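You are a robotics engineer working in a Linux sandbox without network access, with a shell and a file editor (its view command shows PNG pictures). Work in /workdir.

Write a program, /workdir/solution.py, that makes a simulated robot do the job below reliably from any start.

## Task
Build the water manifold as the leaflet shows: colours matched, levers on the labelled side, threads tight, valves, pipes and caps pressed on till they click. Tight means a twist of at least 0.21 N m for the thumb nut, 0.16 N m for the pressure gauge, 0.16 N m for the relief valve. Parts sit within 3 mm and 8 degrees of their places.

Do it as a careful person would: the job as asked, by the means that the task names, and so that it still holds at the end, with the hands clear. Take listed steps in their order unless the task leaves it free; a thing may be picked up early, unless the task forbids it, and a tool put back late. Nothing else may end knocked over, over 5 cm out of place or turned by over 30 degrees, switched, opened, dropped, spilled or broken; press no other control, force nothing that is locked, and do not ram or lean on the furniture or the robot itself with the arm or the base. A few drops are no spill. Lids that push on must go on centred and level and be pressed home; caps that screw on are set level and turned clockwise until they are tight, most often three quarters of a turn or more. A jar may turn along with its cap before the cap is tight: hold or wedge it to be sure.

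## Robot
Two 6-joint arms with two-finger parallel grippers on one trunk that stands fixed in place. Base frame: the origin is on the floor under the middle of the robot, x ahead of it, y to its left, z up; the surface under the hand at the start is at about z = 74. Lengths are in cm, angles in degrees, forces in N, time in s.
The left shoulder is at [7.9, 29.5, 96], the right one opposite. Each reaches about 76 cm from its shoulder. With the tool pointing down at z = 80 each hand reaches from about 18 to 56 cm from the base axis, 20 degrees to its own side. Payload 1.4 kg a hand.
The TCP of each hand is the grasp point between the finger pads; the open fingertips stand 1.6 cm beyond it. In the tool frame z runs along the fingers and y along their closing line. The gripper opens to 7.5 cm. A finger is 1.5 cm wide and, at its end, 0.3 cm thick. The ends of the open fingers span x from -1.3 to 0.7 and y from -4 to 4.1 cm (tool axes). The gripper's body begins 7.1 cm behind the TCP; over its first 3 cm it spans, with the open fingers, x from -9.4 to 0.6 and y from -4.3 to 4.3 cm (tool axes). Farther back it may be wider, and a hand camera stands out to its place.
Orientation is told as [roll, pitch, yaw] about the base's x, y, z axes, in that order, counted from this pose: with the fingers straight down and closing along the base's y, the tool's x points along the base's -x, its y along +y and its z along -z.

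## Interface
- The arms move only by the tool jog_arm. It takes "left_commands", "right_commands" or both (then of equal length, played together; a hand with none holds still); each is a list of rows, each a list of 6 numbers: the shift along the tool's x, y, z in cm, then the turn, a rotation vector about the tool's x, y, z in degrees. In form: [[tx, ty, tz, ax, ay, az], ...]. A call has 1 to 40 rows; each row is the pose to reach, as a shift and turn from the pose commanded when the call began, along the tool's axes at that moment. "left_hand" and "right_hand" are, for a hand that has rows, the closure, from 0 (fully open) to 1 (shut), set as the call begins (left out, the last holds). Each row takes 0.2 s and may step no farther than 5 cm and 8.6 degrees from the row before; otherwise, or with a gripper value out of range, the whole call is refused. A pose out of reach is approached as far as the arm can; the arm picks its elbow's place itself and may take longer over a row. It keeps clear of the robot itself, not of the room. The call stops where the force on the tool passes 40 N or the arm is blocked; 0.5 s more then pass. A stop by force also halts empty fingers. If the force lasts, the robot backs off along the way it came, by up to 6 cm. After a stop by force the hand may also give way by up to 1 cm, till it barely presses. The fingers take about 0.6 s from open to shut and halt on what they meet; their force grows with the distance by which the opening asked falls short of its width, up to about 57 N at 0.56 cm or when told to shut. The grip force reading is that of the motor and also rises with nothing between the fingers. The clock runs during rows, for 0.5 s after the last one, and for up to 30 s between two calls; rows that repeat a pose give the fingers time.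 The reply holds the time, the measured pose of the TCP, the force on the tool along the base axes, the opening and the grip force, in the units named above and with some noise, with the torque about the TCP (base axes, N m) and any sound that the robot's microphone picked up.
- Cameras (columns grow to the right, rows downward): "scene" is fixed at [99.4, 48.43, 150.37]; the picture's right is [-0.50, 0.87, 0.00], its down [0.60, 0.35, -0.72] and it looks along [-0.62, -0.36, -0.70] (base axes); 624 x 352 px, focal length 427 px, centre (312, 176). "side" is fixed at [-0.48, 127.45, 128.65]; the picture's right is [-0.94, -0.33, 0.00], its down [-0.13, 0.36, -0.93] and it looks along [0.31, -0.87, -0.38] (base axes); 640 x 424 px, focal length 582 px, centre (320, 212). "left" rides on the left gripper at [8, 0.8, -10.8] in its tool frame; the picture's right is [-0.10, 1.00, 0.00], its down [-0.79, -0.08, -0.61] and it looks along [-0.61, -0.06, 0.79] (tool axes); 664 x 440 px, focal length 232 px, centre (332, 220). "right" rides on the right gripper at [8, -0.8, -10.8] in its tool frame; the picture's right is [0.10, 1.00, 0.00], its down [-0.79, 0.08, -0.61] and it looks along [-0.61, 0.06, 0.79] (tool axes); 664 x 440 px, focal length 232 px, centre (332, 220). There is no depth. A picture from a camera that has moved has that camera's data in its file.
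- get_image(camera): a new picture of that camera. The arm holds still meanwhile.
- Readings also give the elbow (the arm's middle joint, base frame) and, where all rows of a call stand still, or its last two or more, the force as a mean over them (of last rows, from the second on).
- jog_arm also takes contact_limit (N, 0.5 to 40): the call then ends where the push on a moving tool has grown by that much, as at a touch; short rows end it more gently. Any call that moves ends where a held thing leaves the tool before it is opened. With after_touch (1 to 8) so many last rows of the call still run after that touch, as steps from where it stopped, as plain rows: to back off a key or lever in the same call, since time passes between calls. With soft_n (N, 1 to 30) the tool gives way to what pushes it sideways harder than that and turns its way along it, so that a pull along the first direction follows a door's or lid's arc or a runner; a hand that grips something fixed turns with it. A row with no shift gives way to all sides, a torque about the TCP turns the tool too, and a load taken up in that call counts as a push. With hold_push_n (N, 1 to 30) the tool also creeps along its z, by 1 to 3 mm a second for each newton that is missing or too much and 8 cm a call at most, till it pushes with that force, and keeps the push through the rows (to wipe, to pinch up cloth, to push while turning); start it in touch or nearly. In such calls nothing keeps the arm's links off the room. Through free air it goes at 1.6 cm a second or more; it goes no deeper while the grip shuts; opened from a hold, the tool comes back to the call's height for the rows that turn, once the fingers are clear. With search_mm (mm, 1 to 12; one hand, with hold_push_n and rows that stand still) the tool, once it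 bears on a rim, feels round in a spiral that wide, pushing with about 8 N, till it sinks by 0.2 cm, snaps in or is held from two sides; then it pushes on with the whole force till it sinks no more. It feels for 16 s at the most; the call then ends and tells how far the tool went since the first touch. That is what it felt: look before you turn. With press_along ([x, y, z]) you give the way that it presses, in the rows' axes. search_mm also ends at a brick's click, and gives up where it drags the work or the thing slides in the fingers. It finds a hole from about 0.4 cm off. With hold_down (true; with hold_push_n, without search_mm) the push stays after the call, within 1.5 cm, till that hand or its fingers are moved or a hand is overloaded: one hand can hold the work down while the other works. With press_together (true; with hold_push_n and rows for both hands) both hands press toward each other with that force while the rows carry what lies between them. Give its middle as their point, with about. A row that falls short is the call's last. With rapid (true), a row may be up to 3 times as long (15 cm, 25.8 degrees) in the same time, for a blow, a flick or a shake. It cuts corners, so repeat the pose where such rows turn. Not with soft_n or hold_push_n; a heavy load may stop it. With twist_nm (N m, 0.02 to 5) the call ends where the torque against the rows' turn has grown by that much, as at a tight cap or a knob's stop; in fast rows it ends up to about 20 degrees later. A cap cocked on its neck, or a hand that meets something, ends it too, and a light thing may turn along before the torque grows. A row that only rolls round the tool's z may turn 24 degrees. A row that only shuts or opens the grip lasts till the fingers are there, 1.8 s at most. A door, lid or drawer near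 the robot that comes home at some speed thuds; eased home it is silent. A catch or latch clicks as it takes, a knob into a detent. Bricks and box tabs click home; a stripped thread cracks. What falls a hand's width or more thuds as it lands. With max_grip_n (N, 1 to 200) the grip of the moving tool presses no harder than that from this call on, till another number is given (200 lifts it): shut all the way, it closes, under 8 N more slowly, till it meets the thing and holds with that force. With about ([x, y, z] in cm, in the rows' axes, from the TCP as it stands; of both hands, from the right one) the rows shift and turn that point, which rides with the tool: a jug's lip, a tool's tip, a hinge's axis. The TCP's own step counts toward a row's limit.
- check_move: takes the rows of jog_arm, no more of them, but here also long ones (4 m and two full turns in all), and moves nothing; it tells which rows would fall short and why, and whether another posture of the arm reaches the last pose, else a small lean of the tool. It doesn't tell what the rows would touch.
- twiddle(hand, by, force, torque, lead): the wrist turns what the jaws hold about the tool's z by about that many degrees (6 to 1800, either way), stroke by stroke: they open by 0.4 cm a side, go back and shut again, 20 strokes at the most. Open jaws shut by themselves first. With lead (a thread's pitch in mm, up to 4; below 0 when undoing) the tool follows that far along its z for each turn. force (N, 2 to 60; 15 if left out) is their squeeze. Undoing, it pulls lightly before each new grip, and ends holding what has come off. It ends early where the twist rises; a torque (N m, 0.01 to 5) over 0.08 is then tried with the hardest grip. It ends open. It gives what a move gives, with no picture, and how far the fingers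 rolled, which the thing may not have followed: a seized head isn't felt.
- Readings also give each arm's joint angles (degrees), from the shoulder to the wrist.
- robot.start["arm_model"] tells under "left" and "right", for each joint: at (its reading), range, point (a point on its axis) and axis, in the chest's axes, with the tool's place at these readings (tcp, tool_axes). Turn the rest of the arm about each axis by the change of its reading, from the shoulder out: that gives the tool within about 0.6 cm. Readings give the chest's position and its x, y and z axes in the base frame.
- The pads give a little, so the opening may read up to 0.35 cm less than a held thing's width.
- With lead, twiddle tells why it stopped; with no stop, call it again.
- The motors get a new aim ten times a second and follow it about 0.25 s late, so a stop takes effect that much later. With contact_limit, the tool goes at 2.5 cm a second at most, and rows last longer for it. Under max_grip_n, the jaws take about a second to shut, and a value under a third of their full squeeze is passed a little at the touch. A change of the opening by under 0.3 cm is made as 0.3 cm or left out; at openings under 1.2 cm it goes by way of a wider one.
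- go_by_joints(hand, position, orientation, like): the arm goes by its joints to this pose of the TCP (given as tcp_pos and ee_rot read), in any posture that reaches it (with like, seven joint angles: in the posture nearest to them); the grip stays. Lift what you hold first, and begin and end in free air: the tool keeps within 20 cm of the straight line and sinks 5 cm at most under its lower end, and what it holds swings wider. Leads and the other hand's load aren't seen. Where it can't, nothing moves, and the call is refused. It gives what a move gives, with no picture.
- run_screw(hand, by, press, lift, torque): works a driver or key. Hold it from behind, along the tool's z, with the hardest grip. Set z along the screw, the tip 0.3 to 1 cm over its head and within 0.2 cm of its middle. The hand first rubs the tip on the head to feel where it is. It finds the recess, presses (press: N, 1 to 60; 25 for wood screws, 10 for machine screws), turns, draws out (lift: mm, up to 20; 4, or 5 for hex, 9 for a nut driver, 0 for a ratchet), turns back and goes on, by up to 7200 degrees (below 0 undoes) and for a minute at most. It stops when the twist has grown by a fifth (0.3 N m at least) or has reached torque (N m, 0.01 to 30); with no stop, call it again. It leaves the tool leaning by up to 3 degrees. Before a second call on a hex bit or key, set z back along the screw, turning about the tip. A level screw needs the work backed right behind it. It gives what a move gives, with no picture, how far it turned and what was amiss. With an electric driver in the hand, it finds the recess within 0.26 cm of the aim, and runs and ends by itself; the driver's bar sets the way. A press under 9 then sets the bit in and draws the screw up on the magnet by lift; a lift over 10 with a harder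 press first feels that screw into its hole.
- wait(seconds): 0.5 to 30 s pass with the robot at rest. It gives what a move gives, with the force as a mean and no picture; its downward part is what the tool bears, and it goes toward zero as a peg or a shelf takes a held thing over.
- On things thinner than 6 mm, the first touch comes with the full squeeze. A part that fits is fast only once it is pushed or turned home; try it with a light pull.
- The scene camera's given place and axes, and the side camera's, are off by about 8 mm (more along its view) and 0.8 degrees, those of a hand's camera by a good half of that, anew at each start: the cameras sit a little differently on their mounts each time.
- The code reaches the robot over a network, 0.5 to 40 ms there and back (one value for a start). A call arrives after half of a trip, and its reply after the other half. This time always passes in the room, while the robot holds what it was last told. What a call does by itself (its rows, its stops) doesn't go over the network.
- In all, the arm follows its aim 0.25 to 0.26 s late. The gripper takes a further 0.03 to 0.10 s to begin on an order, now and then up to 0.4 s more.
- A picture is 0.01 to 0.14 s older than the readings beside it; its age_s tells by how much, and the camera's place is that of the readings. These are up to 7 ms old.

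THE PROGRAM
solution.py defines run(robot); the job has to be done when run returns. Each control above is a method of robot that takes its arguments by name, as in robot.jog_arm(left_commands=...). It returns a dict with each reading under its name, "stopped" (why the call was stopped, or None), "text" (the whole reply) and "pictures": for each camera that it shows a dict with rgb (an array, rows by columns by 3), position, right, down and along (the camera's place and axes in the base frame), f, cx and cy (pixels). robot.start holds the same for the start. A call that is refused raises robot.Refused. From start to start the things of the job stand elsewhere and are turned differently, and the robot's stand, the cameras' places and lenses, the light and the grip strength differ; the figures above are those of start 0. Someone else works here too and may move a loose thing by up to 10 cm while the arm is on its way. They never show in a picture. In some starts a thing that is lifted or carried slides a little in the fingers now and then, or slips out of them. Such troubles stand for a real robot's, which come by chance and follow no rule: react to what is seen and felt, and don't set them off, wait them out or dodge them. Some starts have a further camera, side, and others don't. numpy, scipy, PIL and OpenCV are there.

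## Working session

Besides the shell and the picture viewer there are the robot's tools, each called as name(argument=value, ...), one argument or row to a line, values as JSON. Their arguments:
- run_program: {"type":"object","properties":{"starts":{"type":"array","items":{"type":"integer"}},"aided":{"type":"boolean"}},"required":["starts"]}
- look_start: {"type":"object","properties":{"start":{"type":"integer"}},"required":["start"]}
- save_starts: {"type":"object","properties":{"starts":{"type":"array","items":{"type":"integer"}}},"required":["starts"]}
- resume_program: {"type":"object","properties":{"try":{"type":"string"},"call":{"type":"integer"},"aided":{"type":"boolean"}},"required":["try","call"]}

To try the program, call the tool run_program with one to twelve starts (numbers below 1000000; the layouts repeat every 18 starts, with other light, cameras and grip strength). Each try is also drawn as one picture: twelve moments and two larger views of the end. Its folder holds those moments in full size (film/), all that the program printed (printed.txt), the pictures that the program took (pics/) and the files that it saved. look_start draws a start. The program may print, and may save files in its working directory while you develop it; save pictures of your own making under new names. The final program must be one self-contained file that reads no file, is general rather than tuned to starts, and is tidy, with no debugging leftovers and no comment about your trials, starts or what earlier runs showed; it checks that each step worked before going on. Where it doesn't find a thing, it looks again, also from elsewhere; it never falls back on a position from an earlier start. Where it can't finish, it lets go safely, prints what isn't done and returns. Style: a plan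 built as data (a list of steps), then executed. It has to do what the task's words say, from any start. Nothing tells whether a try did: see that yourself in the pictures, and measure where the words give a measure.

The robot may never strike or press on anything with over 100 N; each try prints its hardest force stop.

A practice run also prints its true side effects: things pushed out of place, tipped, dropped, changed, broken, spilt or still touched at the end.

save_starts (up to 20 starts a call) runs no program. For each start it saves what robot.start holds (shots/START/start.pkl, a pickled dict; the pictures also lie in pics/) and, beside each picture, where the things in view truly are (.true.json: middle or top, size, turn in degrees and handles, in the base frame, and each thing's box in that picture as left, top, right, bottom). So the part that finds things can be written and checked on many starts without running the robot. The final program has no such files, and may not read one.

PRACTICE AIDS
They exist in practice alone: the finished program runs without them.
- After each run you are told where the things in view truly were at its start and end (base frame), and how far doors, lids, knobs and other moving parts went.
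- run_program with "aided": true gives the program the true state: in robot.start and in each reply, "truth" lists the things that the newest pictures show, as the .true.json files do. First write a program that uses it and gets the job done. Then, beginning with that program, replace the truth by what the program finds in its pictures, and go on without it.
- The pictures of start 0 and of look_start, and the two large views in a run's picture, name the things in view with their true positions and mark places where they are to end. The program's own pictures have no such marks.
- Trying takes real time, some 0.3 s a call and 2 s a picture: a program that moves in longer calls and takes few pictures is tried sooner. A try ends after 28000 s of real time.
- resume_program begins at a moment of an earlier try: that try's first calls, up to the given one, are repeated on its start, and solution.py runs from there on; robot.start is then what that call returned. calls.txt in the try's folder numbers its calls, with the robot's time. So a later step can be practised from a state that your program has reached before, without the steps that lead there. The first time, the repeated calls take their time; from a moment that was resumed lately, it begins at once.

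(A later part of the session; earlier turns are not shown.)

```bash
cd /workdir && cat src/80_skills.py
```

```text
# ---------------------------------------------------------------- picking up and putting down

PINCH = np.array([PAD_MIDDLE, 0, FINGERTIP - 0.7])


class Gone(Trouble):
    """A part is not where it was thought to be."""


def standoff(arm, tool, width, least):
    """The lowest pose above this one, and at least so far above it, that is well clear of everything."""
    obstacles, heights = arm.scene.obstacles(arm.held), least + np.arange(-2.1, 9, 0.7)
    poses = shifted(tool, arm.scene.way_up(tool) * heights[:, None])
    gaps = [arm.gap_at(each, obstacles, width) if arm.chain.margin(each) > 2 * DEG else -9 for each in arm.solve(poses)]
    return poses[np.argmax(np.minimum(gaps, CLEAR) - 0.5 * (heights < least - 0.1) * (least + 3 - heights))]


def opening_for(arm, span, tool, part):
    """An opening that leaves about as much room beside a part as beside its neighbours."""
    margins, obstacles = np.array([0.25, 0.4, 0.6, 0.9, 1.3]), arm.scene.obstacles(part)
    widths = np.minimum(span + 2 * margins, OPEN)
    gaps = [room(arm, tool, width, obstacles, 4.0) for width in widths]
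    return widths[np.argmax(np.minimum(gaps, margins) + 0.1 * margins)]


def headroom(part, tool):
    """How far the tool must rise from a grasp for its fingertips to be over the part."""
    return apply(part.frame, part.kind.skin)[:, 2].max() + 0.6 - apply(tool, Z * FINGERTIP)[2]


def reach_down(arm, part, grasp):
    """Looks at a part closely and puts the open fingers round it."""
    scene, name = arm.scene, part.kind.name
    above = headroom(part, part.frame @ grasp.frame)
    arm.travel(standoff(arm, part.frame @ grasp.frame, OPEN, above + 2.0), OPEN)
    shots = [arm.look()]
    seen = track(shots, scene, part)
    if seen is None:
        shots = [arm.look_at(part.centre, 20)]
        seen = track(shots, scene, part)
        arm.travel(standoff(arm, part.frame @ grasp.frame, OPEN, above + 2.0))
    debug(shots[-1], [part.body], part.centre, 'hover')
    if seen is False:
        raise Gone(f"the {name} is not where it was")
    if not part.mounted and second_thought(shots[-1], scene, part):
        raise Trouble(f"the {name} looks different from near")
    for other in scene.parts:
        if other is not part and not other.mounted and size(other.centre - part.centre) < 12:
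            track(shots, scene, other, 1.0)
    width = opening_for(arm, grasp.span, part.frame @ grasp.frame, part)
    hover = shifted(part.frame @ grasp.frame, above * scene.way_up(part.frame @ grasp.frame))
    arm.check(arm.line(hover, width=width))
    arm.settle(hover, 0.12, 0.3)
    shots.append(arm.look())
    if not (track(shots, scene, part, 0.5, 0.4 if seen else 0.6) or seen and track(shots[1:], scene, part) is not False):
        raise Gone(f"the {name} is not where it was")
    tool = part.frame @ grasp.frame
    arm.check(arm.shift(tool[:3, 3] - arm.tool[:3, 3], 0.7))
    arm.settle(tool, 0.08, 0.08, 8)
    log('  down', tw(arm.tool, tool), 'open', round(width, 2), force(arm))
    if size(twist_between(arm.tool, tool)[3:] / [0.4, 0.4, 0.7 if part.kind in (SPACER, CAP) else 0.4]) > 1:
        part.unsure = not part.mounted and part.kind is not BAR
        raise Trouble(f"the fingers do not get down to the {name}")


def take_hold(arm, part, grasp):
    """Shuts the fingers on the part that is between them."""
    tool = part.frame @ grasp.frame
    arm.play([arm.command] * 3, 0.0)
    log('  shut', arm.width, grasp.width, tw(arm.tool, tool))
    if abs(arm.width - grasp.width) > 0.5:
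        part.unsure = not part.mounted and part.kind is not BAR
        raise Trouble(f"the fingers did not shut on the {part.kind.name} as they should")
    slip = twist_between(pose(PINCH), inverse(arm.tool) @ tool @ pose(PINCH)) * [0, 1, 0, 1, 0, 1]
    arm.held, arm.held_width = part, arm.width
    arm.hold = nudged(pose(PINCH), slip) @ pose(-PINCH) @ inverse(grasp.frame)


def sight_held(arm, shot):
    """Corrects the pose of the held part in the hand, in case it has slid."""
    view, kind = copy.copy(shot), arm.held.kind
    view.camera, lever_shows = arm.lens, kind in VALVES.values() and abs(arm.hold[1, 0]) < 0.8

    def fit_from(hold, slide):
        spread = np.diag([0.8 * DEG, 10 * slide * DEG, 0.8 * DEG, slide, 0.04, slide]) ** 2
        spread[:3, :3] += np.outer(hold[:3, 2], hold[:3, 2]) * ((5 if lever_shows else 1) * DEG) ** 2
        return refine([view], kind.solids, hold, carried(spread, PINCH, hold[:3, 3]), (), (6, 4, 2.5, 1.5))

    shifts = lattice(0.2, 7)[:, [0, 2, 1]]
    holds = swing(about(Y, np.arange(-40, 41, 5) * DEG), PINCH) @ arm.hold
    scores = np.array([likeness(view, kind, hold, view.open, shifts)[0] for hold in holds])
    scores -= 0.1 * dot(shifts, shifts) + 0.1 * abs(np.linspace(-1, 1, len(holds)))[:, None]
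    best, shift = np.unravel_index(scores.argmax(), scores.shape)
    slid = shifted(holds[best], shifts[shift])
    slid = turn_lever(view, kind, slid, view.open) if lever_shows else slid
    fit, other = fit_from(arm.hold, 0.1), fit_from(slid, 0.25)
    log('  held', fit.hits, round(fit.share, 2), tw(arm.hold, fit.frame), '| other', other.hits, tw(arm.hold, other.frame), arm.width)
    swung = size(twist_between(arm.hold, other.frame)[:2])
    end_on = abs(other.frame[:3, 2] @ unit(apply(other.frame, kind.middle) - view.origin)) > 0.99 and not kind.squat
    if other.hits > (1.3 + 2 * swung * kind.squat) * fit.hits + 5 and other.share > 0.5 and not end_on:
        fit = other
    debug(view, [(kind.solids, fit.frame)], apply(fit.frame, kind.middle), 'held') if fit is other or fit.share < .5 else 0
    if fit.share > 0.25:
        arm.hold = fit.frame


def lift(arm):
    """Raises the held part clear of what it stood on, and out from under the robot's beam."""
    under = BEAM_FRONT + 1.5 - apply(inverse(arm.scene.trunk) @ arm.load, arm.held.kind.skin)[:, 0].min()
    up = 2.5 * arm.scene.way_up(arm.tool)
    arm.check(arm.shift(up + max(under - up[0], 0) * X, 0.6))
    arm.check(arm.line(standoff(arm, arm.tool, arm.width, 2.1), 1.0))
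    sight_held(arm, arm.look())


class Descent:
    """Lets a held part down to its seat under a light push, told by how far the command leads the soft arm."""

    def __init__(self, arm, seat, rise):
        self.arm, self.seat, self.rise, self.free = arm, seat, rise, arm.lead + 0.5
        self.sag, self.felt_about = np.nan_to_num(arm.chain.backward(arm.command) - arm.joints), False
        self.holes = np.outer([-1, 1], Y) * (STUD_SPAN if arm.held.kind is BAR else 0)

    @property
    def height(self):
        """How far the part is above its seat; of the bar, its higher end."""
        return apply(self.arm.load - self.seat, self.holes)[:, 2].max()

    @property
    def aside(self):
        return size((self.arm.load - self.seat)[:2, 3])

    @property
    def push(self):
        return self.arm.lead - self.free

    def approach(self):
        """Goes down till the part touches or enters its mate."""
        for _ in range(10):
            before = self.height
            self.step(np.zeros(3), -0.3)
            if self.height > self.rise + 0.1 and self.height < before - 0.1:
                self.free = self.arm.lead
                self.sag = np.nan_to_num(self.arm.chain.backward(self.arm.command) - self.arm.joints)
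            if self.push > 0.5 or self.height < self.rise - 0.1:
                break

    def step(self, offset, up, hop=()):
        """Moves towards an offset from the seat's axis and up by so much, by way of the heights of a hop."""
        arm = self.arm
        miss = twist_between(arm.load, shifted(self.seat, offset))
        aim = shifted(arm.command, [*np.clip(0.8 * miss[3:5], -0.25, 0.25), up])
        arm.check(arm.play([shifted(aim, height * Z) for height in (*hop, 0)]))
        log('    step', offset[:2], tw(self.seat, arm.load), 'push', round(self.push, 2), force(arm), truth(arm))

    def feel_in(self, entry, hop, stride):
        """Sets the part down at place after place along a spiral till it sinks in. Gives whether it did."""
        sunk = self.rise - entry
        for angle in np.sqrt(4 * math.pi * np.r_[0, 0, 0, np.arange(46)]):
            if self.height < sunk or self.aside > 0.8:
                break
            if angle > 0 and not self.felt_about:
                sunk, self.felt_about = min(sunk, self.height - 0.15), True
            offset = stride * angle / (2 * math.pi) * np.array([math.cos(angle), math.sin(angle), 0])
            self.step(offset, max(self.push - 0.7, -0.4), hop if angle else ())
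        return self.height < sunk

    def is_in(self, proud):
        """Whether the part stands upright in its mate, and has not tipped in the fingers or slid down beside it."""
        if self.felt_about and not self.arm.held.kind.squat:
            sight_held(self.arm, self.arm.look())
        log('    is in?', tw(self.seat, self.arm.load))
        return self.aside < 0.7 and -0.5 < self.height < proud and self.arm.load[2, 2] > math.cos(9 * DEG)

    def sink(self, push):
        """Lets the part down as far as it goes, without pressing it sideways."""
        for _ in range(14):
            arm, before = self.arm, self.height
            aside = (arm.told - arm.command)[:2, 3]
            arm.check(arm.shift([*0.5 * aside, self.push - min(max(before, 0) + 0.6, push)], 0.5))
            log('    sink', tw(self.seat, arm.load), 'push', round(self.push, 2), force(arm), truth(arm))
            if before - self.height < 0.06 and size(aside) < 0.3:
                break


def let_go(arm):
    """Takes the push off, opens the fingers and lifts them clear."""
    part, width = arm.held, arm.width
    arm.relax()
    part.frame, arm.held = part.frame if arm.emptied else arm.load, None
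    span = max(width, 0 if part.kind is BAR else 2 * abs(apply(arm.hold, part.kind.skin)[:, 1]).max())
    arm.play([arm.command] * 2, opening_for(arm, span, arm.tool, part))
    arm.check(arm.shift(Z * (headroom(part, arm.tool) + 1.0), 0.8))


def set_down(arm, place):
    """Puts the held part down on the table."""
    part = arm.held
    arm.travel(standoff(arm, place @ inverse(arm.hold), arm.width, 2.1))
    sight_held(arm, arm.look())
    arm.check(arm.line(shifted(place, 0.9 * Z) @ inverse(arm.hold)))
    arm.settle(shifted(place, 0.9 * Z) @ inverse(arm.hold), 0.2, 0.25, 8)
    descent = Descent(arm, place, 0.0)
    descent.approach()
    descent.sink(0.5)
    let_go(arm)
    part.frame = shifted(place, (part.frame - place)[:3, 3] * [1, 1, 0])
    part.unsure = part.kind.squat and unsteady(part.kind, place) or part.kind.propped(place)


def examine(arm, part):
    """Looks at a part that may have tumbled from three sides, to tell whether it is there and how it lies."""
    scene, area = arm.scene, part.centre + lattice(2.0, 1)
    outward = unit((part.centre - apply(arm.calibration.foot, arm.chain.points[0])) * [1, 1, 0])
    shots = [arm.look_at(part.centre, 17, unit(about(Z, aside * DEG) @ outward - Z)) for aside in (-80, 0, 80)]
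    scene.forget(part)
    for propped in (None, part.kind):
        found = find_parts(shots, scene, area, True, propped)
        seen = next((each for each in found if each.kind is part.kind), None)
        if seen and seen.edges > 0.6:
            break
    debug_examine(shots, found, part)
    scene.parts += [each for each in found if each is not seen and each.edges > 0.6]
    if seen is None:
        raise Gone(f"the {part.kind.name} is not where it was")
    part.frame, part.edges, part.unsure = seen.frame, max(seen.edges, part.edges), False
    if part.kind is CAP and wrong_way_round(shots, part):
        part.frame = part.frame @ swing(about(X, math.pi), CAP.middle)
    log('  examined', part.kind.name, part.centre, 'tilt', round(np.degrees(np.arccos(part.frame[2, 2].clip(-1, 1)))), 'propped' * int(part.kind.propped(part.frame)), round(seen.edges, 2), true_part(part))
    scene.parts.append(part)


# ---------------------------------------------------------------- the mounting plate and what is on it

def sight_mount(arm, shot, skip=None):
    """Fits the plate, with all that is mounted on it, to a picture."""
    scene = arm.scene
    solids = PLATE + STUDS + [Solid(apply(inverse(scene.plate) @ part.frame, solid.corners), solid.colour)
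                              for part in scene.parts if part.mounted and part not in (skip, arm.held)
                              for solid in part.kind.solids]
    spread = carried(9 * arm.calibration.uncertainty(shot.told[0], shot.camera), shot.origin, scene.plate[:3, 3])
    others = [(arm.held.kind.solids, shot.camera @ inverse(arm.lens) @ arm.hold)] if arm.held else []
    others += [skip.body] if skip else []
    return refine([shot], solids, scene.plate, spread + spreads(0.1, 0.1, 0.1, 0.1), others, (8, 5, 3, 2, 1.5), 4.0)


def find_plate(arm):
    """Looks for the plate afresh, as it may have been moved."""
    scene = arm.scene
    for along in ((0.4, 0, -1), (0.3, -0.5, -1), (0.3, 0.5, -1)):
        shot = arm.look_at(scene.plate[:3, 3], 30, unit(np.array(along)))
        for guess in (scene.plate, search_plate(shot)):
            if guess is not None:
                others = [(part.kind.solids, guess @ inverse(scene.plate) @ part.frame)
                          for part in scene.parts if part.mounted]
                fit = refine([shot], PLATE, guess, spreads(0.3, 3, 0.7, 0.15), others, (8, 5, 3, 2, 1.5), 4.0)
                log('  plate', fit.hits, round(fit.share, 2), tw(scene.plate, fit.frame))
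                if fit.hits > 30 and fit.share > 0.55:
                    scene.move_plate(on_table(fit.frame))
                    return
    raise Trouble("the mounting plate is not to be seen")


def present(arm, place, rise):
    """Brings the held part right over its mate. The place is told in the plate's axes. Gives the seat's pose."""
    scene = arm.scene
    for fresh in (False, True):
        if fresh:
            find_plate(arm)
        arm.travel(standoff(arm, shifted(scene.plate @ place, Z * rise) @ inverse(arm.hold), arm.width, 2.1))
        for close in (False, True):
            shot = arm.look()
            sight_held(arm, shot)
            fit = sight_mount(arm, shot)
            seat = fit.frame @ place
            log('  mount', fit.hits, fit.total, tw(scene.plate @ place, seat))
            debug(shot, [(PLATE + STUDS, fit.frame), (arm.held.kind.solids, arm.load)] + [(p.kind.solids, fit.frame @ inverse(arm.scene.plate) @ p.frame) for p in arm.scene.parts if p.mounted], shifted(seat, Z * rise)[:3, 3], 'mount') if close else 0
            if not fresh and (fit.share < 0.4 < fit.total / 100 or size((seat - scene.plate @ place)[:2, 3]) > 0.6):
                break
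            tool = shifted(seat, Z * (rise + 0.9)) @ inverse(arm.hold)
            if not close:
                arm.check(arm.line(tool, 1.0))
            arm.settle(tool, 0.06 if close else 0.15, 0.25)
        else:
            return seat


def looks_right(miss):
    return size(miss[3:]) < 0.33 and size(miss[:2]) < 7 * DEG


def sight_seated(arm, shot, part, place, starts, spin=0.01):
    """Fits a part on its mate to a picture, once from each of some twists from its place. Spin is in degrees."""
    scene, kind = arm.scene, part.kind
    shot.camera = scene.plate @ inverse(sight_mount(arm, shot, part).frame) @ shot.camera
    spread = spreads(0.3, 0.3, 0.1, 0.3) if kind is BAR else spreads(2, spin, 0.06, 0.3)
    return [refine([shot], kind.solids, nudged(scene.plate @ place, start), spread, scene.bodies(part), (4, 2.5, 1.5))
            for start in starts]


def inspect(arm, part, place, fast):
    """Measures a part that was just let go on its mate. Gives its twist from its place, or None if it is not there.

    It takes a second look, from another side, where the first one is poor or goes against what was felt.
    """
    miss = None
    for again in (False, True):
        shot = arm.look_at(part.centre, 16, unit(np.array([0.7, 0, -1]))) if again else arm.look()
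        fits = sight_seated(arm, shot, part, place, np.outer([0, 0.5, 1.0], np.r_[0, 0, 0, Z]))
        fit = max(fits, key=lambda each: each.hits * (1.15 if fast and each is fits[0] else 1))
        log('  inspect', [each.hits for each in fits], fit.total, tw(arm.scene.plate @ place, fit.frame), truth(arm, part.kind))
        debug(shot, [(part.kind.solids, fit.frame)], part.centre, 'inspect')
        if fit.hits > 12 and fit.share > 0.4:
            part.frame, miss = fit.frame, twist_between(arm.scene.plate @ place, fit.frame)
            if looks_right(miss) or not fast:
                break
    return miss


def lever_turn(arm, valve, place, tolerance):
    """By how much a valve is turned from its place, seen from the lever's side; from three places if it seems far off."""
    turns, spins = [], np.r_[0, -6, 6, -12, 12, -20:-90:-10, 20:90:10] * DEG
    for aside in (0, -0.5, 0.5):
        shot = arm.look_at(valve.centre, 17, unit(arm.scene.plate[:3, :3] @ [0.9, aside, -1]))
        fits = sight_seated(arm, shot, valve, place, np.outer(spins, np.r_[Z, 0, 0, 0]), 6)
        fit = max(fits, key=lambda each: each.hits * each.share * (1.1 if each is fits[0] else 1))
        log('  lever', fit.hits, fit.total, tw(arm.scene.plate @ place, fit.frame), 'from', shot.origin - valve.centre, true_yaw(valve.kind))
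        debug(shot, [(valve.kind.solids, fit.frame)], valve.centre, 'lever')
        if fit.hits > 25 and fit.share > 0.45:
            turns.append(twist_between(arm.scene.plate @ place, fit.frame)[2])
            if abs(turns[-1]) < tolerance - DEG:
                return turns[-1]
    if not turns:
        raise Trouble(f"the lever of the {valve.kind.name} is not to be seen")
    return np.median(turns)


def read_labels(arm, bar):
    """The colours of the labels under the bar's ports."""
    patch = np.c_[tuple(combinations([-1.3], np.linspace(-1, 1, 7), [1.5, 1.7, 1.9]))]
    odds = np.zeros((len(PORTS), len(LABELLED)))
    for aside in (0, 0.4, -0.4):
        shot = arm.look_at(bar.centre, 19, unit(bar.frame[:3, :3] @ [1, aside, -0.9]))
        shot.camera = arm.scene.plate @ inverse(sight_mount(arm, shot).frame) @ shot.camera
        for k, port in enumerate(PORTS):
            points = apply(bar.frame, patch + Y * port)
            odds[k] += [np.mean(shot.odds_at(colour, shot.project(points)) * shot.shows(points))
                        for colour in LABELLED.values()]
        ports, colours = linear_sum_assignment(-odds)
        log('  labels', odds.round(1).tolist())
        if np.sort(odds[ports, colours])[1] > 0.5:
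            return [list(LABELLED)[colour] for colour in colours]
    raise Trouble("the labels on the bar cannot be read")
```

```bash
cd /workdir && W=190 ./lg 034_start122 0 130 | head -45; echo ......; W=190 ./lg 034_start122 1113 1400 "step\|sink"
```

```text
[8] plate view 71 79 [0.14 0.7 0.38]
[11] plate view 122 127 [0.31 0.05 0.12]
[14] plate view 145 152 [0.14 0.07 0.1 ]
[17] plate view 186 206 [0.03 0.09 0.03]
[20] plate view 155 180 [0.06 0.12 0.04]
[23] plate view 186 206 [0.05 0.1 0.03]
[26] plate view 165 191 [0.05 0.1 0.06]
[29] plate view 136 149 [0.58 0.05 0.2 ]
[32] plate view 162 193 [0.04 0.1 0.07]
[32] fingers 0.75 [-0.23 -0.25 0.09 0.22 0.11 -0.85]
[36] plate view 74 78 [0.17 0.43 0.46]
[39] plate view 105 115 [0.27 0.03 0.05]
[42] plate view 162 171 [0.08 0.07 0.07]
[45] plate view 143 157 [0.05 0.16 0.05]
[48] plate view 202 207 [0.04 0.08 0.03]
[51] plate view 120 127 [0.26 0.04 0.07]
[54] plate view 190 206 [0.04 0.07 0.05]
[57] plate view 179 190 [0.05 0.1 0.03]
[60] plate view 175 190 [0.04 0.11 0.04]
[60] fingers 0.65 [-0.29 -0.37 -0.18 -0.03 0.6 -0.13]
[120] leaflet 0.82 [0. 0. -5. 12.7 6.62 0. ]
[120] found manifold bar [32.06 4.65 76.19] 1.0 0.54 0.76
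[120] found green lever valve [48.8 38.76 75.51] -0.0 0.84 0.77
[120] found pressure gauge [30.55 -25.78 76.96] 1.0 0.67 0.69
[120] found red pipe [54.04 -43.15 74.88] 0.04 0.87 0.84
[120] found relief valve [29.14 -35.33 75.8 ] 0.11 0.91 0.74
[120] found green pipe [49.97 -32.74 75.5 ] 0.03 0.96 0.69
[120] found red lever valve [40.95 46.59 75.72] -0.0 0.7 0.63
[120] found white pipe [48.24 -18.93 77.82] 1.0 0.87 0.83
[120] found blue pipe [48.45 -24.54 77.75] 1.0 0.8 0.86
[120] found white lever valve [46.15 29.38 77.1 ] 1.0 0.73 0.79
[120] found blue lever valve [46.89 48.07 76.93] 1.0 0.67 0.68
[120] found test cap [40.73 -19.15 75.45] 1.0 0.89 0.97
[120] found test cap [32.63 -44.26 74.92] 1.0 0.83 0.99
[120] found thumb nut [34.67 53.36 74.86] 1.0 0.9 0.89
[120] found thumb nut [33.7 40.61 75.23] 1.0 0.92 0.91
[120] found test cap [27.92 -19.48 75.46] 1.0 0.81 0.98
[120] found spacer sleeve [26.95 35.96 75.57] 1.0 0.8 0.99
[120] found test cap [34.37 -17.24 75.49] 1.0 0.79 0.76
[120] found spacer sleeve [26.8 47.5 75.51] 1.0 0.81 0.85
[120] survey 18 missing [] trays {1: array([-0. , -6.25, 32. ]), -1: array([-0. , -4.5 , -32.75])}
[120] checkpoint prepared real 330 cpu 32
[120] checkpoint == spacer at the inlet end sim 176.6
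[120] carry spacer sleeve [26.95 35.96 75.57] 1.0 l w2.17 0>0
[124] track spacer sleeve 0.87 0.95 55 [0.02 -0. -0. 0.03 0.08 -0.06]
......
[1113] inspect [90, 66, 56] 146 [-0.1 0.03 0. -0.03 0.01 0.03] T(-0.6 -2.2 5.9 t0 y-90)
[1113] checkpoint == valve 4 sim 1680.0
[1113] carry green lever valve [48.76 38.47 75.85] -0.0 l w5.0 -8>-8 stop[30. 11.]
[1116] track green lever valve 0.74 0.91 121 [0.06 0. -0.49 0.05 0.24 -0.08]
[1116] track green lever valve 0.73 0.89 119 [0.06 0. -0.55 0.05 0.25 -0.07]
[1116] rivals [-0.23 -0.21 -0.19 0.4 ] [0.4 0.3]
[1121] track green lever valve 0.74 0.91 249 [0.08 -0.04 -0.39 -0. -0.02 -0.02]
[1121] track green lever valve 0.74 0.91 249 [0.08 -0.04 -0.41 -0. -0.02 -0.02]
[1128] down [0.09 -0.13 -0.04 0.04 0.01 0.01] open 7.5 F[4. 0. 1.]
[1129] shut 5.36 5.0 [-0.33 0.38 0.76 -0.05 -0.02 0.07]
[1133] held 114 0.73 [0.17 0.42 -0.2 0.04 -0.03 -0.13] | other 89 [0.04 8.29 -0.22 0.04 -0.02 -0.14] 5.38
[1134] YAW blue lever valve -86.0
[1136] held 66 0.48 [0.18 0.86 -0.48 0.24 -0.02 0.21] | other 76 [0.31 10.94 -0.4 -0.02 0. 0.67] 4.99
[1137] held up [-2.1 7. 36.3] [0. 0. 0.]
[1149] carry green lever valve [27.92 9.62 75.17] 0.0 r w3.49 -45>45 stop[38. -30.]u
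[1153] track green lever valve -1.0 0.0 0 [0. 0. 0. 0. 0. 0.]
[1153] track green lever valve -0.99 0.0 0 [0. 0. 4.68 0.32 0.09 0. ]
[1153] TROUBLE valve 4 the green lever valve is not where it was 
[1153] checkpoint == valve 4 sim 1743.5
[1153] back out 1 [0. 0. 1.] -0.02
[1178] stale test cap [40.73 -19.15 75.45]
[1178] stale test cap [34.52 -18.91 75.67]
[1178] found green lever valve [29.35 2.66 75.27] -0.0 0.82 0.64
[1178] survey 6 missing ['test cap'] trays {1: array([-0. , -6.25, 32. ]), -1: array([-0. , -4.5 , -32.75])}
[1178] carry green lever valve [29.35 2.66 75.27] -0.0 r w3.49 -40>50 stop[34. -4.]u
[1181] track green lever valve 0.12 0.17 24 [0.01 -0. 1.35 -0.07 -0.01 0.17]
[1181] track green lever valve 0.34 0.36 43 [-0.02 -0.02 -8.41 -0.49 1.32 -0.07]
[1181] rivals [-0.46 -0.45 -0.65 0.53] [0.53 0.4 ]
[1185] track green lever valve 0.14 0.2 52 [0. 0.01 -3.54 0.13 0.2 -0.1 ]
[1185] track green lever valve 0.22 0.25 63 [0.01 -0.03 -2.5 0.43 0.07 0.25]
[1185] track green lever valve 0.19 0.28 35 [-0.05 -0.01 0.3 0.15 0.26 0.12]
[1185] track green lever valve 0.19 0.28 36 [0.01 0.02 -2.43 0.38 0.24 0.15]
[1185] TROUBLE valve 4 the green lever valve is not where it was 
[1185] checkpoint == valve 4 sim 1790.4
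[1185] back out 6 [0. 0. 1.] -3.63
[1204] found green lever valve [28.87 2.72 75.48] -0.0 0.87 0.66
[1204] survey 4 missing ['test cap'] trays {1: array([-0. , -6.25, 32. ]), -1: array([-0. , -4.5 , -32.75])}
[1204] carry green lever valve [28.87 2.72 75.48] -0.0 r w3.49 -45>45 stop[38. -30.]u
[1207] track green lever valve 0.18 0.23 30 [-0.02 -0.02 -1.13 0.14 0.28 0.14]
[1207] track green lever valve 0.22 0.27 34 [-0.02 -0.01 -3.47 0.31 0.67 0.09]
[1207] TROUBLE valve 4 the green lever valve is not where it was 
[1207] checkpoint == valve 4 sim 1830.8
[1207] back out 3 [0. 0. 1.] -2.15
[1229] stale test cap [27.92 -19.48 75.46]
[1229] found green lever valve [29.11 2.26 75.38] -0.0 0.9 0.7
[1229] survey 5 missing ['test cap'] trays {1: array([-0. , -6.25, 32. ]), -1: array([-0. , -4.5 , -32.75])}
[1229] carry green lever valve [29.11 2.26 75.38] -0.0 r w3.49 0>0 stop[30. 7.]
[1232] track green lever valve 0.79 0.6 84 [-0.01 0.03 -2.14 -0.05 0.43 0.4 ]
[1232] track green lever valve 0.81 0.65 88 [-0.03 0. -2.71 -0.07 0.69 0.14]
[1232] rivals [-0.23 -0.23 -0.15 0.88] [0.88 0.51]
[1236] track green lever valve 0.83 0.63 183 [-0.07 -0.01 0.54 -0.03 0.01 0.02]
[1236] track green lever valve 0.84 0.61 177 [-0.07 -0. 0.87 -0.05 0. 0.01]
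[1245] down [-0.19 0.35 -0.03 -0.01 -0.08 -0.16] open 6.1 F[-0. 0. 6.]
[1246] shut 3.46 3.49 [0.31 -0.26 0.13 0.28 0.14 -0.14]
[1250] held 64 0.5 [-0.51 0.54 -0.54 0.18 0.06 0.16] | other 61 [-0.25 10.39 -0.63 0.24 0.08 0.25] 3.46
[1253] held 59 0.46 [-0.14 -0.13 -0.35 0.05 0.03 -0.03] | other 66 [-0.2 6.63 -0.09 0.28 0.01 -0.1 ] 3.46
[1267] carry green lever valve [29.08 4.71 75.17] 0.0 l w3.49 35>-55 stop[29. 5.]u
[1271] track green lever valve 0.87 0.76 120 [-0.01 -0.04 -0.09 -0. -0.08 0.79]
[1271] track green lever valve 0.87 0.76 120 [-0.01 -0.04 -0.1 -0. -0.08 0.79]
[1271] rivals [-0.27 -0.26 -0.14 0.93] [0.93 0.51]
[1277] track green lever valve 0.89 0.79 262 [-0.08 -0.05 -0.95 0.02 -0.06 0.22]
[1277] track green lever valve 0.89 0.79 263 [-0.07 -0.06 -0.99 0.02 -0.06 0.22]
[1286] down [0.43 0.61 0.25 -0.11 0.03 -0.03] open 6.1 F[1. 3. 1.]
[1287] shut 3.67 3.49 [4.32 2.89 -4.41 -0.38 0.47 0. ]
[1291] held 50 0.29 [-0.52 0.31 0.52 -0.06 0.1 -0.13] | other 63 [-0.61 -0.9 0.82 -0.05 0.11 -0.21] 3.64
[1294] held 7 0.04 [0.02 0.03 -0.06 -0.04 -0.01 -0.01] | other 5 [0.01 24.99 -0.04 0.5 -0. -2.01] 3.29
[1298] held up [-2.7 3.1 17.9] [0.51 0.88 -1.55]
[1313] carry green lever valve [29.13 4.3 76.5 ] 1.0 r w2.34 -20>-20
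[1317] track green lever valve -0.09 0.08 10 [-0.01 0.01 -1.65 -0.09 0.04 0.05]
[1317] track green lever valve -0.04 0.1 13 [-0.02 0.01 16.29 0.18 -0.82 0.14]
[1317] TROUBLE valve 4 the green lever valve is not where it was 
[1317] checkpoint == valve 4 sim 1969.9
[1335] found green lever valve [30.58 4.72 75.15] -0.0 0.78 0.31
[1335] survey 4 missing ['test cap'] trays {1: array([-0. , -6.25, 32. ]), -1: array([-0. , -4.5 , -32.75])}
[1345] found green lever valve [29.6 4.11 77.48] 0.0 0.75 0.73
[1345] examined green lever valve [29.6 4.11 77.48] tilt 90 propped 0.73 TRUE [31.3, 3.6, 77.2] tilt 91
[1345] carry green lever valve [29.6 4.11 77.48] 0.0 l w2.34 36>-55 stop[29. -7.]u
[1348] track green lever valve 0.56 0.66 79 [0.01 0.11 1.26 0.14 0.36 -0.24]
[1348] track green lever valve 0.56 0.66 79 [0.08 -0.13 1.29 0.14 0.36 -0.24]
[1352] track green lever valve 0.57 0.64 162 [0.5 -0.61 0.06 0.03 0.03 -0.03]
[1352] track green lever valve 0.61 0.61 156 [1.39 0.49 0.04 0.04 0.03 -0.02]
[1357] down [0.13 -0.18 -0.16 -0.07 0.01 0.02] open 5.53 F[-1. 4. 1.]
[1358] shut 2.07 2.34 [-0.4 0.31 0. -0.07 0.04 -0.18]
[1362] held 32 0.34 [-0.86 -0.16 -0.36 -0.15 0.02 -0.04] | other 46 [-1.73 -19.03 -1.61 -1.04 0.05 1.63] 2.05
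[1365] held 27 0.29 [-0.88 -0.01 -0.24 0.01 0.03 0. ] | other 28 [3.72 0.03 3.1 0.04 0.04 -0.07] 2.05
[1371] held up [2.5 2.6 9.2] [-0.73 1.5 -2.33]
[1391] carry green lever valve [30.39 -9.8 76.5 ] 1.0 r w2.34 -10>-10
[1395] track green lever valve -0.07 0.0 0 [-0. 0. -2.69 0.05 0.07 0.05]
[1395] track green lever valve 0.52 0.34 35 [-0.01 0.04 28.69 -0.75 0.83 -0.02]
[1395] TROUBLE valve 4 the green lever valve is not where it was 
[1395] checkpoint == valve 4 sim 2095.3
```

View /workdir/runs/034_start122/film.png

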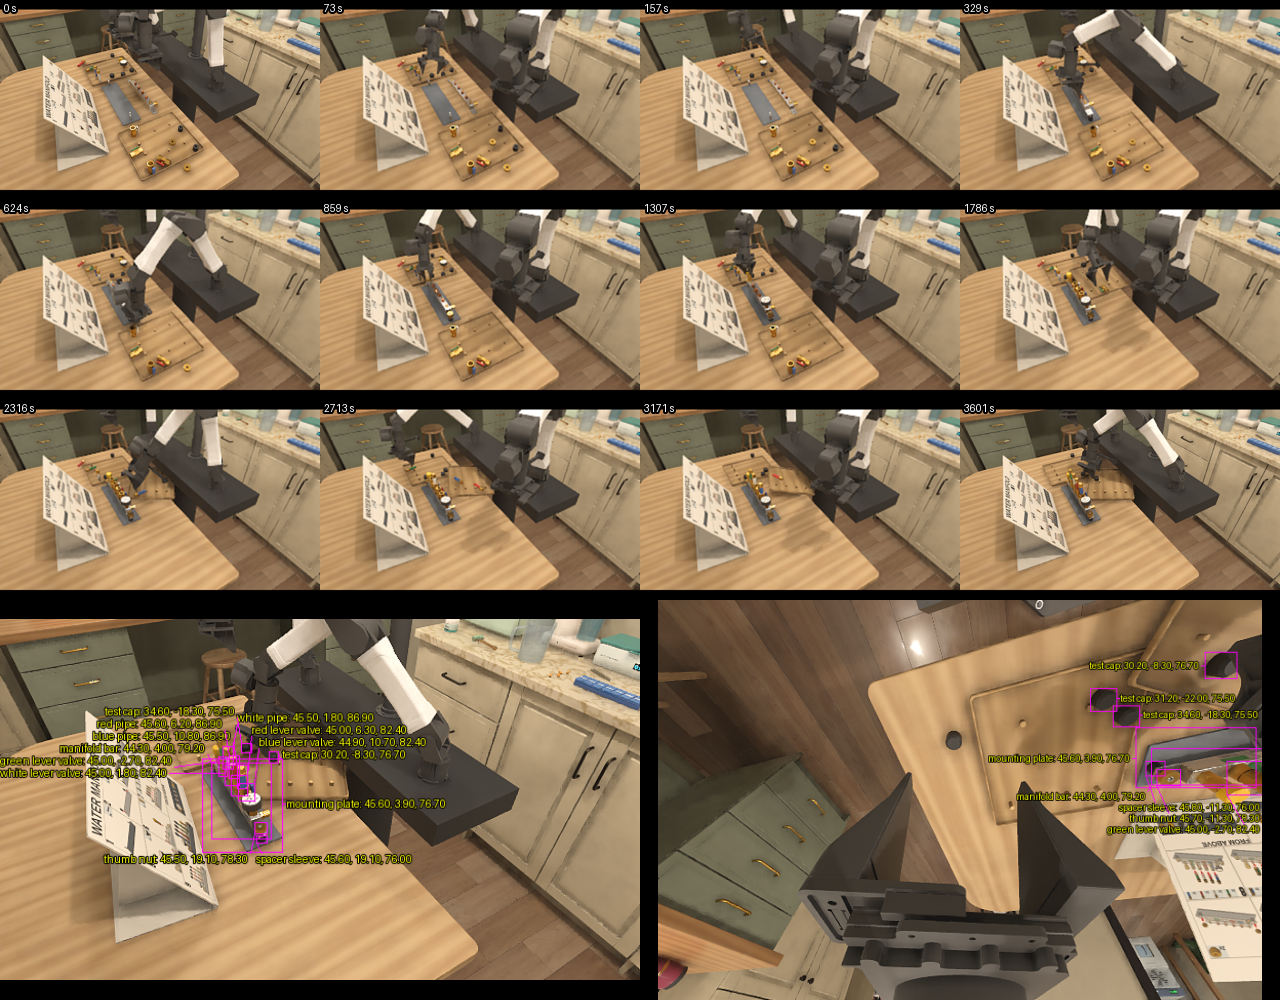

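```bash
cd /workdir && ls runs/034_start122/z_11*; ./py tmp/z2.py 034_start122:1116 034_start122:1136; cat src/45_scene.py; cat tmp/z2.py
```

```text
runs/034_start122/z_1113.png
runs/034_start122/z_1116.png
runs/034_start122/z_1136.png
runs/034_start122/z_1153.png
runs/034_start122/z_1181.png
# ---------------------------------------------------------------- what stands on the table

@dataclass(eq=False)
class Part:
    kind: Kind
    frame: np.ndarray
    mounted: bool = False
    clicked: bool = False
    unsure: bool = False
    edges: float = 1.0

    @property
    def centre(self):
        return apply(self.frame, self.kind.middle)

    @property
    def body(self):
        return self.kind.solids, self.frame


class Obstacles:
    """A floor and some (solids, pose) pairs, ready for tests of clearance."""

    def __init__(self, bodies, floor=TABLE):
        self.planes, self.boxes, self.floor = [], [], floor
        for solids, frame in bodies:
            for solid in solids:
                corners = apply(frame, solid.corners)
                self.planes.append(solid.planes @ inverse(frame))
                self.boxes.append([corners.min(0), corners.max(0)])
        self.boxes = np.array(self.boxes).reshape(-1, 2, 3)

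    def gap(self, spheres, enough=1.5):
        """The least distance from some balls to any obstacle, up to what is enough."""
        centres, radii = spheres[:, :3], spheres[:, 3]
        least = min(enough, (centres[:, 2] - radii).min() - self.floor)
        low, high = centres - (radii + enough)[:, None], centres + (radii + enough)[:, None]
        for k in np.flatnonzero((self.boxes[:, 0] < high.max(0)).all(1) & (self.boxes[:, 1] > low.min(0)).all(1)):
            near = np.flatnonzero(low[:, 2] < self.boxes[k, 1, 2])
            near = near[(low[near] < self.boxes[k, 1]).all(1) & (high[near] > self.boxes[k, 0]).all(1)]
            if len(near):
                planes = self.planes[k]
                least = min(least, ((centres[near] @ planes[:, :3].T + planes[:, 3]).max(1) - radii[near]).min())
        return least


OWN_BODY = Obstacles([(KEPT_OUT, np.eye(4))], floor=0.0)


def placed(frames, spheres):
    """Balls given in a frame's axes, for one frame or for many."""
    frames = frames.reshape(-1, 4, 4)
    centres = spheres[:, :3] @ frames[:, :3, :3].swapaxes(1, 2) + frames[:, None, :3, 3]
    return np.c_[centres.reshape(-1, 3), np.tile(spheres[:, 3], len(frames))]


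class Scene:
    """All that is known to stand on the table."""

    def __init__(self):
        self.plate, self.trunk, self.leaflet, self.trays, self.parts = None, np.eye(4), [], {}, []
        self.surveyed, self.leaflet_seen = False, False

    @property
    def beam(self):
        """The robot's body as it may hide things from a camera."""
        return TRUNK, shifted(self.trunk, (0.8, 0, 0.4))

    def way_up(self, tool):
        """The way, 1 cm high, on which the fingers leave a pose and come to it. It slants near the robot's beam."""
        out = self.trunk[:3, 0] - tool[:3, 1] * (tool[:3, 1] @ self.trunk[:3, 0])
        return Z + out * [0.6, 0.6, 0] * (apply(inverse(self.trunk), tool[:3, 3])[0] < BEAM_FRONT + 3.5)

    def missing(self):
        """How many parts of each kind are not known to be anywhere."""
        counts = {kind: count - sum(part.kind is kind for part in self.parts) for kind, count in STOCK.items()}
        return {kind: count for kind, count in counts.items() if count > 0}

    def forget(self, part):
        self.parts = [other for other in self.parts if other is not part]

    def ground(self, part):
        """Raises a loose part that was measured too low, so that it rests on its floor."""
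        lowest = apply(part.frame, part.kind.corners)[:, 2].min()
        part.frame = shifted(part.frame, Z * max(self.floor(part.centre[None])[0] - lowest, 0))

    def move_plate(self, frame):
        for part in self.parts:
            if part.mounted:
                part.frame = frame @ inverse(self.plate) @ part.frame
        self.plate = frame

    def fixtures(self):
        found = [] if self.plate is None else [(PLATE + STUDS, self.plate)]
        return found + self.leaflet + [(TRAY + PEGS[side], frame) for side, frame in self.trays.items()]

    def bodies(self, *skip):
        return [part.body for part in self.parts if part not in skip]

    def obstacles(self, *skip, wary=False):
        """What may be in the way. A wary move also keeps over all that could stand unseen on the table."""
        unseen = [(UNSEEN, np.eye(4))] if wary or not self.surveyed else []
        return Obstacles([(TRUNK, self.trunk), *unseen, *self.fixtures(), *self.bodies(*skip)])

    def floor(self, places):
        """The height of what a loose thing would stand on."""
        height = np.full(places.shape[:-1], TABLE)
        stands = [(self.plate, PLATE_WIDTH, PLATE_LENGTH, PLATE_TOP),
                  *[(frame, TRAY_LENGTH, TRAY_WIDTH, TRAY_FLOOR) for frame in self.trays.values()]]
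        for frame, length, width, top in stands:
            local = (places[..., :2] - frame[:2, 3]) @ frame[:2, :2]
            height[(abs(local) < [length / 2, width / 2]).all(-1)] = TABLE + top
        return height


import sys,cv2,numpy as np
fs=[f'/workdir/runs/{a.split(":")[0]}/z_{int(a.split(":")[1]):04d}.png' for a in sys.argv[1:]]
ims=[cv2.imread(f) for f in fs]
for im,a in zip(ims,sys.argv[1:]): cv2.putText(im,a,(3,290),0,.5,(0,255,255),1)
while len(ims)%2: ims.append(ims[0]*0)
cv2.imwrite('/workdir/tmp/b.png',np.vstack([np.hstack(ims[i:i+2]) for i in range(0,len(ims),2)]))
```

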